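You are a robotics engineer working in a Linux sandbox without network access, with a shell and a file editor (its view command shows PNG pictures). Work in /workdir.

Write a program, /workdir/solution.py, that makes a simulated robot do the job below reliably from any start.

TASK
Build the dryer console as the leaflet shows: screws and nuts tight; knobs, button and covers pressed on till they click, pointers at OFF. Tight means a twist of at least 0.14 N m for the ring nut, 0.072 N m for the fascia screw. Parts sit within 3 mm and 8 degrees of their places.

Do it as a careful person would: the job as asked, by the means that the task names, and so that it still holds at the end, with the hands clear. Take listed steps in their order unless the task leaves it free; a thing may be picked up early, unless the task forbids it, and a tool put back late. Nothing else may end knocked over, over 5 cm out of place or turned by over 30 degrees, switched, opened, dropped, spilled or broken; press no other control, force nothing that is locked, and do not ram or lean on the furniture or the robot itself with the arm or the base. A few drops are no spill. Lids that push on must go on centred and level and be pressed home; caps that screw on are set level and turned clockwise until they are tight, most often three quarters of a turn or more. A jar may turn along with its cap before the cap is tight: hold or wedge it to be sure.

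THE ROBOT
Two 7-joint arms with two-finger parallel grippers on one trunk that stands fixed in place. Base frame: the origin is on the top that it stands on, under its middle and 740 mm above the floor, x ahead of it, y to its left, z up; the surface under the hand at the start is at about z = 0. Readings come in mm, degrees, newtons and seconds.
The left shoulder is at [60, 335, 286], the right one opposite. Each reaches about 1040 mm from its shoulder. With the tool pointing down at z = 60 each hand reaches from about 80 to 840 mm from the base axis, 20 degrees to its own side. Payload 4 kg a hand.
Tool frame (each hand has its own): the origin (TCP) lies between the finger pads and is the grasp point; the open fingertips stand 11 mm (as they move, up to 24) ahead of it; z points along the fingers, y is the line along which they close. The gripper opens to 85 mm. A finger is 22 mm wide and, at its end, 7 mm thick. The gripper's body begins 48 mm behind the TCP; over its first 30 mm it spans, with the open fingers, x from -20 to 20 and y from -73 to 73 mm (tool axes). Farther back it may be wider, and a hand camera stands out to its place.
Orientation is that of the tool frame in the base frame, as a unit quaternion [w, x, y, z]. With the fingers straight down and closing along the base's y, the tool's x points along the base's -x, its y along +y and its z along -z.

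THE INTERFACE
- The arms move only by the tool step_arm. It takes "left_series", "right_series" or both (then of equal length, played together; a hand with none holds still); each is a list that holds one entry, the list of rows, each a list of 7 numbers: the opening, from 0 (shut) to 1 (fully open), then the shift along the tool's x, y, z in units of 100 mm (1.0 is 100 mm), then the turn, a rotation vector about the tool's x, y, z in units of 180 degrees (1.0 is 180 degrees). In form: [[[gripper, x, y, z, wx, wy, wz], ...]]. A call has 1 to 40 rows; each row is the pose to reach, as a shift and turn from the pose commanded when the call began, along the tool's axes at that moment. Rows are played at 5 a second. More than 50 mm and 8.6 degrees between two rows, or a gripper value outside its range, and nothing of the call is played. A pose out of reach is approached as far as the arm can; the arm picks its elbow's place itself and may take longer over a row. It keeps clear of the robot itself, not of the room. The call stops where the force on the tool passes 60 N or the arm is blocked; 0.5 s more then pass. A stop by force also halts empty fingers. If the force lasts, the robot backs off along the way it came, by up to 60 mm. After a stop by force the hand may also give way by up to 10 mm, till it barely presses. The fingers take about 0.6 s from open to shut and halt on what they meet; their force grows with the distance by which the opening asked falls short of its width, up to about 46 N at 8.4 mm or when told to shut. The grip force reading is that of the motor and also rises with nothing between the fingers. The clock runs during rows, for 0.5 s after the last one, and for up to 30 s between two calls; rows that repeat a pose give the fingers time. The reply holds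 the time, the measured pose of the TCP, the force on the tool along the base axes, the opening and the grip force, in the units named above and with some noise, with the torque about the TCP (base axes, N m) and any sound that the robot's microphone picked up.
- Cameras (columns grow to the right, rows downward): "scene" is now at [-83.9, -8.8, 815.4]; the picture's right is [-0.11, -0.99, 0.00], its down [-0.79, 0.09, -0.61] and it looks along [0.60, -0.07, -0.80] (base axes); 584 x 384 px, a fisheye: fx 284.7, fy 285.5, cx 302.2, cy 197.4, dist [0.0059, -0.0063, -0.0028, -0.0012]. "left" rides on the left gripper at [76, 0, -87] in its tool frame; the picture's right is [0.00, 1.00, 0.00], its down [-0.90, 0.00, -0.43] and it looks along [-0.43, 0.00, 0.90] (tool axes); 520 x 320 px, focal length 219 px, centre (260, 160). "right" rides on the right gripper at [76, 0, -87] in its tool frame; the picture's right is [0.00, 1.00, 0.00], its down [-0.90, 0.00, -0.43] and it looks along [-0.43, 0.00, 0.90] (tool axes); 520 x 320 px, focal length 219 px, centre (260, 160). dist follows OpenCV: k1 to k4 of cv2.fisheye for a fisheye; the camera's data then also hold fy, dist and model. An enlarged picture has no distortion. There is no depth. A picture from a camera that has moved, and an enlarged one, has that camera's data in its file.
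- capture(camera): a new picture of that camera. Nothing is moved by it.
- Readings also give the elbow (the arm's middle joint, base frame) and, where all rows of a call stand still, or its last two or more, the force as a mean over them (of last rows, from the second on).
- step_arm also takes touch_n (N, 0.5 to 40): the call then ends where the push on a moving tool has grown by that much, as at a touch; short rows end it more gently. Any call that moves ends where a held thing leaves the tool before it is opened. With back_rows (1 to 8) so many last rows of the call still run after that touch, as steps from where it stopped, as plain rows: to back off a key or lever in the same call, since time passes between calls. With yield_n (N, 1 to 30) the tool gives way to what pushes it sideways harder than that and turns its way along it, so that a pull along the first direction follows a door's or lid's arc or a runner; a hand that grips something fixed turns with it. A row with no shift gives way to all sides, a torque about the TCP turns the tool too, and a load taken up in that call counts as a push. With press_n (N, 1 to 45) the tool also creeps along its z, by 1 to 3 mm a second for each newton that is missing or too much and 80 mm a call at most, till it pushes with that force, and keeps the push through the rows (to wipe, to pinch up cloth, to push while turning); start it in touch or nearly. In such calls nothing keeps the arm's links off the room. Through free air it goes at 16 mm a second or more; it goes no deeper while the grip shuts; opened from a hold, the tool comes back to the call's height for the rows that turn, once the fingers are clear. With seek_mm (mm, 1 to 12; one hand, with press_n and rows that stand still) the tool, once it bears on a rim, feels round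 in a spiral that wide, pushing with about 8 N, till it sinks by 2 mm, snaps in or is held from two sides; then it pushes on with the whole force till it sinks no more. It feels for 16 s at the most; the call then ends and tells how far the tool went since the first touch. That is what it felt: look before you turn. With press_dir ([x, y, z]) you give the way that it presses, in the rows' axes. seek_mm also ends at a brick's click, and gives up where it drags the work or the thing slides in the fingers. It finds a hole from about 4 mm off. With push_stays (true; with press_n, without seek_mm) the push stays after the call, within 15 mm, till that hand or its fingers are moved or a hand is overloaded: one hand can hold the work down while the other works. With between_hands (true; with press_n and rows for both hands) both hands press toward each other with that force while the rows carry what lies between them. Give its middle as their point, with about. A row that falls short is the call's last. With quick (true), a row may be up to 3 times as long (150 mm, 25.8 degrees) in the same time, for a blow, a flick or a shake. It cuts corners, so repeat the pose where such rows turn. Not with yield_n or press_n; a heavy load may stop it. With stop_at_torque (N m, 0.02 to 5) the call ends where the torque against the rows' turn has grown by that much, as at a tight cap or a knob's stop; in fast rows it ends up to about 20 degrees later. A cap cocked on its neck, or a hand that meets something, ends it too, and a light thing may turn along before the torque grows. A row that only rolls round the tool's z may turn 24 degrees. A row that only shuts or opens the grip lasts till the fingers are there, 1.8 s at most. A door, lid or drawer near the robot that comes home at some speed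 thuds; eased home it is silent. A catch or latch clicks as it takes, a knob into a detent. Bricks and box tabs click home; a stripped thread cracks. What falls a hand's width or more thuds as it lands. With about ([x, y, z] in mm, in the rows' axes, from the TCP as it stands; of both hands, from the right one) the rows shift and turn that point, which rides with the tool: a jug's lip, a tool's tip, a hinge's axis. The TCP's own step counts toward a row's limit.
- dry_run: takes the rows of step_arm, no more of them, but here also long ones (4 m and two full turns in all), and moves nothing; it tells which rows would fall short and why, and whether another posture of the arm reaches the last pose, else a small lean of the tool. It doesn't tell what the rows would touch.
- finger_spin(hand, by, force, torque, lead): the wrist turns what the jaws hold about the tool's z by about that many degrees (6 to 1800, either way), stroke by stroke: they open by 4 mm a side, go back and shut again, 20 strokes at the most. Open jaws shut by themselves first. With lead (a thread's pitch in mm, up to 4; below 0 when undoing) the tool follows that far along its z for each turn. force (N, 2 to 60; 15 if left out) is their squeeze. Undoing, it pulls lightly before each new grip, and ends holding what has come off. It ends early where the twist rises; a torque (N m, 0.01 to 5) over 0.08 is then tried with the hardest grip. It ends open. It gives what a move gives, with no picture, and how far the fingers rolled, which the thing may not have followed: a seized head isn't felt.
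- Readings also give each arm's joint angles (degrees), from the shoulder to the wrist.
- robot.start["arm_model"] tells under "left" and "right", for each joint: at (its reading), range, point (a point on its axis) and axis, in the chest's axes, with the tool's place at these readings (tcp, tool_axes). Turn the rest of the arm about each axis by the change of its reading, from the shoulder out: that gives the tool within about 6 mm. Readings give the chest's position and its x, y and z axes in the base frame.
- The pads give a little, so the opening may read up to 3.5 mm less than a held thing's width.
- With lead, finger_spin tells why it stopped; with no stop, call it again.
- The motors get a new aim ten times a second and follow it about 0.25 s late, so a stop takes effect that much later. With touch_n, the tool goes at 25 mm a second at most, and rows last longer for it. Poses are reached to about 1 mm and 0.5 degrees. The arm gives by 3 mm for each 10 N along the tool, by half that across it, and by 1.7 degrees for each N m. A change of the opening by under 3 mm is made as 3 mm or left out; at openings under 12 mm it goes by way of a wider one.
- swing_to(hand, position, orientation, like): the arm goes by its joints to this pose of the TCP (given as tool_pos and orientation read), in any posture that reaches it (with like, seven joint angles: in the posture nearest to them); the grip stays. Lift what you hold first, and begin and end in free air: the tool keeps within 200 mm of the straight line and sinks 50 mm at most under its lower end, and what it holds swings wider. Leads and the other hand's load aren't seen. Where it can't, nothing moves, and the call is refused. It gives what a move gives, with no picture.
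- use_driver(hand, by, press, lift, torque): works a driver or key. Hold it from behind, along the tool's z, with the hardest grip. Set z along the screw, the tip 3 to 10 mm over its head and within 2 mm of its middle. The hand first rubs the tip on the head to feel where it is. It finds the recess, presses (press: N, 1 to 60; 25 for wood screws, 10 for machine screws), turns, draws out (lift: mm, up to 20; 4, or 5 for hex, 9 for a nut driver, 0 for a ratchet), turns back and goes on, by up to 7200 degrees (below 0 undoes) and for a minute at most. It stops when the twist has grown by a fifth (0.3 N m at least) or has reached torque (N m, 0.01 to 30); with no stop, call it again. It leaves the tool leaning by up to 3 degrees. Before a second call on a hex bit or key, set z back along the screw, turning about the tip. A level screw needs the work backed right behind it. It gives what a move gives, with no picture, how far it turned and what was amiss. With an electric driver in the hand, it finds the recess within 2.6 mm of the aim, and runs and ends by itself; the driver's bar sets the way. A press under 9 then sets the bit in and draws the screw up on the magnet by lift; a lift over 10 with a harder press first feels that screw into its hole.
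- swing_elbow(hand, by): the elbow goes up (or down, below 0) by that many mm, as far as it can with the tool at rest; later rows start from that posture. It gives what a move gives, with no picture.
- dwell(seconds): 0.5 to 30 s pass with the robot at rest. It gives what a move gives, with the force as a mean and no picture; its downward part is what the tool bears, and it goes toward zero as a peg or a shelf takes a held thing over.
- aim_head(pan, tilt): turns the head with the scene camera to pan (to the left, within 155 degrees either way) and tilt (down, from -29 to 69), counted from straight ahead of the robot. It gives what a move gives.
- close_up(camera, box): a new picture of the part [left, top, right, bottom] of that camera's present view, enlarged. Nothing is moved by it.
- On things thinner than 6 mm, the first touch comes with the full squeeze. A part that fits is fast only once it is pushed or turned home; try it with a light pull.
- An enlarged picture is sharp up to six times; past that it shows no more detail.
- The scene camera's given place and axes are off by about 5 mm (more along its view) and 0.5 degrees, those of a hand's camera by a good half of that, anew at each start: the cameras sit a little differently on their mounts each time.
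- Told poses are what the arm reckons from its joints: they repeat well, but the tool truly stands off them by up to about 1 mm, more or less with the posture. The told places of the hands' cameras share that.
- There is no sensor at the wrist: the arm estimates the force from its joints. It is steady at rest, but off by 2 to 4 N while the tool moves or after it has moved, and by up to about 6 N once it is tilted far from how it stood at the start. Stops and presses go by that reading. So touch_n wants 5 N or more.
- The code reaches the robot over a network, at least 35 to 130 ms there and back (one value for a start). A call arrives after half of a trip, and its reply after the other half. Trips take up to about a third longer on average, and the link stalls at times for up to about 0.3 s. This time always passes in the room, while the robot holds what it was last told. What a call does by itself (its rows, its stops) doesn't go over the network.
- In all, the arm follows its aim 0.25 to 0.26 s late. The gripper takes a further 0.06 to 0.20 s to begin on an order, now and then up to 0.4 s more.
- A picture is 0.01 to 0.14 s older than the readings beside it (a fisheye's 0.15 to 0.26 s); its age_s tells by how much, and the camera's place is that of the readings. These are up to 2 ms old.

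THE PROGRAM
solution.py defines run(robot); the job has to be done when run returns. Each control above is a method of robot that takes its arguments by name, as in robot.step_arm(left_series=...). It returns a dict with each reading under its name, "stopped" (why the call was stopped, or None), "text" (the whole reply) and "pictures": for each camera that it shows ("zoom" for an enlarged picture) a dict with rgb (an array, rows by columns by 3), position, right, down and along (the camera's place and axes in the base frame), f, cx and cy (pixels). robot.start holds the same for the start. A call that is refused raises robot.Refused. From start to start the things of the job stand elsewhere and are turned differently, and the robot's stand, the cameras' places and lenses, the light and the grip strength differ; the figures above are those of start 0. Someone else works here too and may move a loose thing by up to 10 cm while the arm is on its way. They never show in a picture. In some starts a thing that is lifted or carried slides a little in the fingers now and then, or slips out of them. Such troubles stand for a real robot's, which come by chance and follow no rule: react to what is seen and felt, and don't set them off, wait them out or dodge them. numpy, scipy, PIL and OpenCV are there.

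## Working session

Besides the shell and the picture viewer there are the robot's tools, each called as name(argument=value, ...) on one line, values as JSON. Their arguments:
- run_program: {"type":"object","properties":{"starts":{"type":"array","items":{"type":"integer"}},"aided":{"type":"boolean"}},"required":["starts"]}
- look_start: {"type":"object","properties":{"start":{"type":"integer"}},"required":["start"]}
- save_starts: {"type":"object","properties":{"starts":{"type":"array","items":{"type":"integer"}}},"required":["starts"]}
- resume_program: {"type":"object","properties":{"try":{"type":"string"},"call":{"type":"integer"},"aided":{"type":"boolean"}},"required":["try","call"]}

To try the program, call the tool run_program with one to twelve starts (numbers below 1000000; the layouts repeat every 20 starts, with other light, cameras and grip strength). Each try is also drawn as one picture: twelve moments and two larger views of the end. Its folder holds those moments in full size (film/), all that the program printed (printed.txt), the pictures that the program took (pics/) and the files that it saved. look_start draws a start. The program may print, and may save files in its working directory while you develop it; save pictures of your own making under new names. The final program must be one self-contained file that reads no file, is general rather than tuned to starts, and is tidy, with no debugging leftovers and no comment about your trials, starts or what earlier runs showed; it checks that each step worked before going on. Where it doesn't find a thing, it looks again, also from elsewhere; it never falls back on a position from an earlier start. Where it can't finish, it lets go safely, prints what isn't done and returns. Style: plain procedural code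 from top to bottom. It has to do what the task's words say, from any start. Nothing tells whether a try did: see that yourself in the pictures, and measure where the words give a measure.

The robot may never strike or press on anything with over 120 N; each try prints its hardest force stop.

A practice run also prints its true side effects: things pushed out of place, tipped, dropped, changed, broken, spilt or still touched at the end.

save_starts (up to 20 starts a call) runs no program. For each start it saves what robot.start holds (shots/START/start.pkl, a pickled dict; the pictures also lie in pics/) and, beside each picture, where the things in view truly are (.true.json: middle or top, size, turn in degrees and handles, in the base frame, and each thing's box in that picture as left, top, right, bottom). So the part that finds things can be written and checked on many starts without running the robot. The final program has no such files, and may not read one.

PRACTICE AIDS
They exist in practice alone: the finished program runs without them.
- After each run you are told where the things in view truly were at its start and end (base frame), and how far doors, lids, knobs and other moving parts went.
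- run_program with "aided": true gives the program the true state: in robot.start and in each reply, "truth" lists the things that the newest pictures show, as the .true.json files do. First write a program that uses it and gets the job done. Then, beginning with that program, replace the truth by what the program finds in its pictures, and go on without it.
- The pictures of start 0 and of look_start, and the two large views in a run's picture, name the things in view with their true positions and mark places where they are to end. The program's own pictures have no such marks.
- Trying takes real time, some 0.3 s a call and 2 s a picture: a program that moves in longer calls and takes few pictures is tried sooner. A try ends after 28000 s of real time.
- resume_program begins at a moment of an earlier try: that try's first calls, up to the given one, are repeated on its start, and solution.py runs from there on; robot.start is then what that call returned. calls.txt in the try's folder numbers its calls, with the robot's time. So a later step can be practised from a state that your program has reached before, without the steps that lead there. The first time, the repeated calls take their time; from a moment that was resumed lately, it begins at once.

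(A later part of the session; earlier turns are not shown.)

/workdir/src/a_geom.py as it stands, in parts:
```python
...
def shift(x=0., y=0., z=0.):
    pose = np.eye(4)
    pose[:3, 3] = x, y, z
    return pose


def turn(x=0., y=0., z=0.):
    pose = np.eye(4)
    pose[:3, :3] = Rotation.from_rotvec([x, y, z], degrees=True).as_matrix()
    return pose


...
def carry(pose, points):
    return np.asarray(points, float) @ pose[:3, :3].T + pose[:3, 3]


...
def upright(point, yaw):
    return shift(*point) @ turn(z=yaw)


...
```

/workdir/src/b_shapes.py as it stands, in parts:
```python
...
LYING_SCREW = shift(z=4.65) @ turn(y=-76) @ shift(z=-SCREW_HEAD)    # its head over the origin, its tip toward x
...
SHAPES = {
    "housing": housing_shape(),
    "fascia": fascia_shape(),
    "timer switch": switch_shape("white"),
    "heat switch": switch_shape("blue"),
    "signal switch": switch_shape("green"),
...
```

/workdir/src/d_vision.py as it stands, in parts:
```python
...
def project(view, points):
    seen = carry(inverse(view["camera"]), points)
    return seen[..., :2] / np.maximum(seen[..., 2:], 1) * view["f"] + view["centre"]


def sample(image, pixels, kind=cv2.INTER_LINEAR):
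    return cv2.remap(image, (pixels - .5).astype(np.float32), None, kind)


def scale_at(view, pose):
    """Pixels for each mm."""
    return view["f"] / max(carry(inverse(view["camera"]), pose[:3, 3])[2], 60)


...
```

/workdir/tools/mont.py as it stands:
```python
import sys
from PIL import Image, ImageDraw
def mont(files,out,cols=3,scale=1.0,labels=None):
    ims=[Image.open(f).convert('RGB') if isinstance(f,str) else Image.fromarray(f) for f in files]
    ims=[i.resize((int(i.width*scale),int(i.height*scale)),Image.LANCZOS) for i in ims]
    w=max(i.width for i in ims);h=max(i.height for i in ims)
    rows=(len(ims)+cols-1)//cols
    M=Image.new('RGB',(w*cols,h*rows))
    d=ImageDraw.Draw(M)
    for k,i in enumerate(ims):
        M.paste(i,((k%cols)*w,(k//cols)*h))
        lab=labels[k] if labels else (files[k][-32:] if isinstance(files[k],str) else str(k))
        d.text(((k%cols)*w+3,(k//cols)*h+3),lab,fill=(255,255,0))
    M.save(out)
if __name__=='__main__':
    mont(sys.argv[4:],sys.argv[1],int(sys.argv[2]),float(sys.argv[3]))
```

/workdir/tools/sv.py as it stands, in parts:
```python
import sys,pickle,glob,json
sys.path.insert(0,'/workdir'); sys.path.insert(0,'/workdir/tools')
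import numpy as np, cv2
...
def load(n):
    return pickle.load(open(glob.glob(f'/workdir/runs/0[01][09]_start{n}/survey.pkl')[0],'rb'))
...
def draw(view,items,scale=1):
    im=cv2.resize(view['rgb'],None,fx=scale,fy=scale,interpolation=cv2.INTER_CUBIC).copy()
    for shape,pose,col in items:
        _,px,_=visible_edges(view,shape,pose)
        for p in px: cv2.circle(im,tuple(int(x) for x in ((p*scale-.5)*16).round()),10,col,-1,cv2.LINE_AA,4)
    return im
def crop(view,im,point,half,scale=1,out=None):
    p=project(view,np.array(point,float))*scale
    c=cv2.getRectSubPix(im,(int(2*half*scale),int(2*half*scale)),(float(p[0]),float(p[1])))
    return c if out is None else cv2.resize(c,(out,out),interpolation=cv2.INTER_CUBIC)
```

run_program(starts=[0,1,2,3])

```text
start 0: the program crashed; ended at 319 s after 293 calls; force stops 0; side effects: none; picture: runs/024_start0/film.png
truly, at the start (base frame, mm): console housing middle [508.0, -134.0, 17.0], turned 99.0 degrees; timer switch middle [632.0, -508.0, 32.0], turned 96.0 degrees; heat switch middle [560.0, -515.0, 32.0], turned 96.0 degrees; signal switch middle [704.0, -500.0, 32.0], turned 96.0 degrees; buzzer middle [697.0, -415.0, 17.0], turned 96.0 degrees; time display middle [623.0, -423.0, 21.0], turned 96.0 degrees; start switch middle [554.0, -431.0, 26.0], turned 96.0 degrees; console fascia middle [673.0, -126.0, 19.0], turned 93.0 degrees; ring nut middle [628.0, 233.0, 8.0], turned 95.0 degrees; control knob middle [632.0, 177.0, 17.0], turned 95.0 degrees; ring nut middle [562.0, 228.0, 8.0], turned 95.0 degrees; control knob middle [566.0, 171.0, 17.0], turned 95.0 degrees; ring nut middle [496.0, 223.0, 8.0], turned 95.0 degrees; control knob middle [501.0, 166.0, 17.0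], turned 95.0 degrees; start button middle [412.0, 203.0, 11.0], turned 38.0 degrees; fascia screw middle [304.0, 197.0, 4.0], turned -21.0 degrees
truly, at the end (base frame, mm): console housing middle [507.0, -134.0, 17.0], turned 99.0 degrees; time display middle [488.0, -27.0, 22.0], turned 99.0 degrees; start switch middle [481.0, 32.0, 27.0], turned 100.0 degrees; console fascia middle [507.0, -132.0, 36.0], turned 99.0 degrees; ring nut middle [628.0, 233.0, 8.0], turned 95.0 degrees; control knob middle [632.0, 177.0, 17.0], turned 95.0 degrees; ring nut middle [562.0, 228.0, 8.0], turned 95.0 degrees; control knob middle [566.0, 171.0, 17.0], turned 95.0 degrees; ring nut middle [496.0, 223.0, 8.0], turned 95.0 degrees; control knob middle [501.0, 166.0, 17.0], turned 95.0 degrees; start button middle [412.0, 203.0, 11.0], turned 38.0 degrees; fascia screw middle [304.0, 197.0, 4.0], turned -21.0 degrees; end cover middle [475.0, -522.0, 15.0], turned 96.0 degrees; end cover middle [465.0, -438.0, 15.0], turned 96.0 degrees; console screwdriver middle [518.0, 286.0, 19.0], turned -175.0 degrees; knob tray middle [503.0, 226.0, 9.0], turned 95.0 degrees
timer switch: it isn't where it was; trying again
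fascia: it slipped from the fingers; trying again
fascia: it isn't where it was; trying again
fascia screw: it isn't where it was; trying again
Traceback (most recent call last):
  File "solution.py", line 1481, in run
    try: _run0(Logged(robot))
         ~~~~~^^^^^^^^^^^^^^^
  File "solution.py", line 1368, in run
    install(robot, name, seat)
    ~~~~~~~^^^^^^^^^^^^^^^^^^^
  File "solution.py", line 1465, in install
    _install0(robot, name, seat)
    ~~~~~~~~~^^^^^^^^^^^^^^^^^^^
  File "solution.py", line 1348, in install
    part = find(robot, name)
  File "solution.py", line 999, in find
    survey(robot, *viewpoint)
    ~~~~~~^^^^^^^^^^^^^^^^^^^
  File "solution.py", line 1447, in survey
    _survey0(robot, hand, x, y)
    ~~~~~~~~^^^^^^^^^^^^^^^^^^^
  File "solution.py", line 977, in survey
    for name in ["housing", TRAYS[hand]] + ["leaflet"] * (hand == "left" and x < 400):
                                           ~~~~~~~~~~~~^~~~~~~~~~~~~~~~~~~~~~~~~~~~~~
TypeError: can't multiply sequence by non-int of type 'numpy.bool'

start 1: the program crashed; ended at 636 s after 369 calls; force stops 0; side effects: none; picture: runs/024_start1/film.png
truly, at the start (base frame, mm): console housing middle [502.0, -161.0, 17.0], turned 89.0 degrees; timer switch middle [593.0, -564.0, 32.0], turned 90.0 degrees; heat switch middle [521.0, -564.0, 32.0], turned 90.0 degrees; signal switch middle [665.0, -564.0, 32.0], turned 90.0 degrees; buzzer middle [668.0, -479.0, 17.0], turned 90.0 degrees; time display middle [593.0, -479.0, 21.0], turned 90.0 degrees; start switch middle [524.0, -479.0, 26.0], turned 90.0 degrees; console fascia middle [640.0, -166.0, 19.0], turned 80.0 degrees; ring nut middle [685.0, 224.0, 8.0], turned 91.0 degrees; control knob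 middle [686.0, 167.0, 17.0], turned 91.0 degrees; control knob middle [620.0, 166.0, 17.0], turned 91.0 degrees; ring nut middle [553.0, 222.0, 8.0], turned 91.0 degrees; control knob middle [554.0, 165.0, 17.0], turned 91.0 degrees; start button middle [445.0, 158.0, 11.0], turned -141.0 degrees; fascia screw middle [322.0, 61.0, 4.0], turned -164.0 degrees; end cover middle [435.0, -561.0, 15.0], turned 90.0 degrees
truly, at the end (base frame, mm): console housing middle [503.0, -161.0, 17.0], turned 90.0 degrees; timer switch middle [499.0, -316.0, 33.0], turned 90.0 degrees; heat switch middle [500.0, -243.0, 33.0], turned 89.0 degrees; signal switch middle [500.0, -170.0, 33.0], turned 90.0 degrees; time display middle [501.0, -53.0, 22.0], turned 90.0 degrees; start switch middle [504.0, 7.0, 27.0], turned 91.0 degrees; console fascia middle [503.0, -160.0, 36.0], turned 90.0 degrees; ring nut middle [553.0, 222.0, 8.0], turned 91.0 degrees; control knob middle [554.0, 165.0, 17.0], turned 91.0 degrees; start button middle [445.0, 158.0, 11.0], turned -141.0 degrees; fascia screw middle [502.0, -373.0, 35.0], turned -151.0 degrees; end cover middle [435.0, -561.0, 15.0], turned 90.0 degrees; end cover middle [370.0, -454.0, 11.0], turned 159.0 degrees; switch tray middle [543.0, -519.0, 6.0], turned 90.0 degrees; dryer console leaflet middle [240.0, -172.0, 133.0], turned 89.0 degrees; fascia rest middle [640.0, -166.0, 8.0], turned 80.0 degrees
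fascia screw: it isn't where it was; trying again
Traceback (most recent call last):
  File "solution.py", line 1481, in run
    try: _run0(Logged(robot))
         ~~~~~^^^^^^^^^^^^^^^
  File "solution.py", line 1368, in run
    install(robot, name, seat)
    ~~~~~~~^^^^^^^^^^^^^^^^^^^
  File "solution.py", line 1465, in install
    _install0(robot, name, seat)
    ~~~~~~~~~^^^^^^^^^^^^^^^^^^^
  File "solution.py", line 1348, in install
    part = find(robot, name)
  File "solution.py", line 999, in find
    survey(robot, *viewpoint)
    ~~~~~~^^^^^^^^^^^^^^^^^^^
  File "solution.py", line 1447, in survey
    _survey0(robot, hand, x, y)
    ~~~~~~~~^^^^^^^^^^^^^^^^^^^
  File "solution.py", line 977, in survey
    for name in ["housing", TRAYS[hand]] + ["leaflet"] * (hand == "left" and x < 400):
                                           ~~~~~~~~~~~~^~~~~~~~~~~~~~~~~~~~~~~~~~~~~~
TypeError: can't multiply sequence by non-int of type 'numpy.bool'

start 2: the program crashed; ended at 333 s after 309 calls; force stops 0; side effects: none; picture: runs/024_start2/film.png
truly, at the start (base frame, mm): console housing middle [460.0, -232.0, 17.0], turned 83.0 degrees; timer switch middle [586.0, -636.0, 32.0], turned 88.0 degrees; heat switch middle [514.0, -634.0, 32.0], turned 88.0 degrees; signal switch middle [658.0, -638.0, 32.0], turned 88.0 degrees; buzzer middle [664.0, -553.0, 17.0], turned 88.0 degrees; time display middle [589.0, -551.0, 21.0], turned 88.0 degrees; start switch middle [520.0, -549.0, 26.0], turned 88.0 degrees; console fascia middle [601.0, -232.0, 19.0], turned 88.0 degrees; ring nut middle [656.0, 127.0, 8.0], turned 92.0 degrees; control knob middle [658.0, 70.0, 17.0], turned 92.0 degrees; ring nut middle [590.0, 124.0, 8.0], turned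 92.0 degrees; control knob middle [592.0, 67.0, 17.0], turned 92.0 degrees; ring nut middle [524.0, 122.0, 8.0], turned 92.0 degrees; control knob middle [526.0, 65.0, 17.0], turned 92.0 degrees; start button middle [442.0, 99.0, 11.0], turned -178.0 degrees; end cover middle [428.0, -628.0, 15.0], turned 88.0 degrees
truly, at the end (base frame, mm): console housing middle [460.0, -232.0, 17.0], turned 83.0 degrees; timer switch middle [437.0, -385.0, 33.0], turned 83.0 degrees; heat switch middle [446.0, -313.0, 33.0], turned 83.0 degrees; signal switch middle [456.0, -240.0, 33.0], turned 83.0 degrees; time display middle [470.0, -124.0, 22.0], turned 82.0 degrees; start switch middle [481.0, -65.0, 27.0], turned 82.0 degrees; console fascia middle [460.0, -231.0, 36.0], turned 83.0 degrees; ring nut middle [656.0, 127.0, 8.0], turned 92.0 degrees; control knob middle [658.0, 70.0, 17.0], turned 92.0 degrees; ring nut middle [590.0, 124.0, 8.0], turned 92.0 degrees; control knob middle [592.0, 67.0, 17.0], turned 92.0 degrees; ring nut middle [524.0, 122.0, 8.0], turned 92.0 degrees; control knob middle [526.0, 65.0, 17.0], turned 92.0 degrees; start button middle [442.0, 99.0, 11.0], turned -178.0 degrees; fascia screw middle [287.0, 9.0, 4.0], turned -177.0 degrees; end cover middle [428.0, -629.0, 15.0], turned 88.0 degrees
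heat switch: it slipped from the fingers; trying again
fascia screw: it isn't where it was; trying again
Traceback (most recent call last):
  File "solution.py", line 1481, in run
    try: _run0(Logged(robot))
         ~~~~~^^^^^^^^^^^^^^^
  File "solution.py", line 1368, in run
    install(robot, name, seat)
    ~~~~~~~^^^^^^^^^^^^^^^^^^^
  File "solution.py", line 1465, in install
    _install0(robot, name, seat)
    ~~~~~~~~~^^^^^^^^^^^^^^^^^^^
  File "solution.py", line 1348, in install
    part = find(robot, name)
  File "solution.py", line 999, in find
    survey(robot, *viewpoint)
    ~~~~~~^^^^^^^^^^^^^^^^^^^
  File "solution.py", line 1447, in survey
    _survey0(robot, hand, x, y)
    ~~~~~~~~^^^^^^^^^^^^^^^^^^^
  File "solution.py", line 977, in survey
    for name in ["housing", TRAYS[hand]] + ["leaflet"] * (hand == "left" and x < 400):
                                           ~~~~~~~~~~~~^~~~~~~~~~~~~~~~~~~~~~~~~~~~~~
TypeError: can't multiply sequence by non-int of type 'numpy.bool'

start 3: the program crashed; ended at 304 s after 269 calls; force stops 0; side effects: none; picture: runs/024_start3/film.png
truly, at the start (base frame, mm): console housing middle [455.0, -302.0, 17.0], turned 88.0 degrees; timer switch middle [580.0, -703.0, 32.0], turned 89.0 degrees; heat switch middle [508.0, -702.0, 32.0], turned 89.0 degrees; signal switch middle [652.0, -704.0, 32.0], turned 89.0 degrees; buzzer middle [656.0, -619.0, 17.0], turned 89.0 degrees; time display middle [581.0, -618.0, 21.0], turned 89.0 degrees; start switch middle [512.0, -617.0, 26.0], turned 89.0 degrees; console fascia middle [589.0, -308.0, 19.0], turned 80.0 degrees; ring nut middle [682.0, 68.0, 8.0], turned 96.0 degrees; control knob middle [688.0, 12.0, 17.0], turned 96.0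 degrees; ring nut middle [616.0, 61.0, 8.0], turned 96.0 degrees; control knob middle [622.0, 5.0, 17.0], turned 96.0 degrees; ring nut middle [551.0, 54.0, 8.0], turned 96.0 degrees; control knob middle [557.0, -2.0, 17.0], turned 96.0 degrees; start button middle [456.0, 45.0, 11.0], turned -177.0 degrees; fascia screw middle [424.0, 76.0, 8.0], turned -75.0 degrees
truly, at the end (base frame, mm): console housing middle [455.0, -302.0, 17.0], turned 88.0 degrees; timer switch middle [446.0, -456.0, 33.0], turned 88.0 degrees; heat switch middle [449.0, -383.0, 33.0], turned 88.0 degrees; signal switch middle [452.0, -310.0, 33.0], turned 88.0 degrees; time display middle [456.0, -194.0, 22.0], turned 88.0 degrees; start switch middle [462.0, -133.0, 27.0], turned 89.0 degrees; console fascia middle [455.0, -301.0, 36.0], turned 88.0 degrees; ring nut middle [682.0, 68.0, 8.0], turned 96.0 degrees; control knob middle [688.0, 12.0, 17.0], turned 96.0 degrees; ring nut middle [616.0, 61.0, 8.0], turned 96.0 degrees; control knob middle [622.0, 5.0, 17.0], turned 96.0 degrees; ring nut middle [551.0, 54.0, 8.0], turned 96.0 degrees; control knob middle [557.0, -2.0, 17.0], turned 96.0 degrees; start button middle [456.0, 45.0, 11.0], turned -177.0 degrees; fascia screw middle [424.0, 76.0, 8.0], turned -75.0 degrees; end cover middle [422.0, -698.0, 15.0], turned 89.0 degrees
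fascia screw: it isn't where it was; trying again
Traceback (most recent call last):
  File "solution.py", line 1481, in run
    try: _run0(Logged(robot))
         ~~~~~^^^^^^^^^^^^^^^
  File "solution.py", line 1368, in run
    install(robot, name, seat)
    ~~~~~~~^^^^^^^^^^^^^^^^^^^
  File "solution.py", line 1465, in install
    _install0(robot, name, seat)
    ~~~~~~~~~^^^^^^^^^^^^^^^^^^^
  File "solution.py", line 1348, in install
    part = find(robot, name)
  File "solution.py", line 999, in find
    survey(robot, *viewpoint)
    ~~~~~~^^^^^^^^^^^^^^^^^^^
  File "solution.py", line 1447, in survey
    _survey0(robot, hand, x, y)
    ~~~~~~~~^^^^^^^^^^^^^^^^^^^
  File "solution.py", line 977, in survey
    for name in ["housing", TRAYS[hand]] + ["leaflet"] * (hand == "left" and x < 400):
                                           ~~~~~~~~~~~~^~~~~~~~~~~~~~~~~~~~~~~~~~~~~~
TypeError: can't multiply sequence by non-int of type 'numpy.bool'
```

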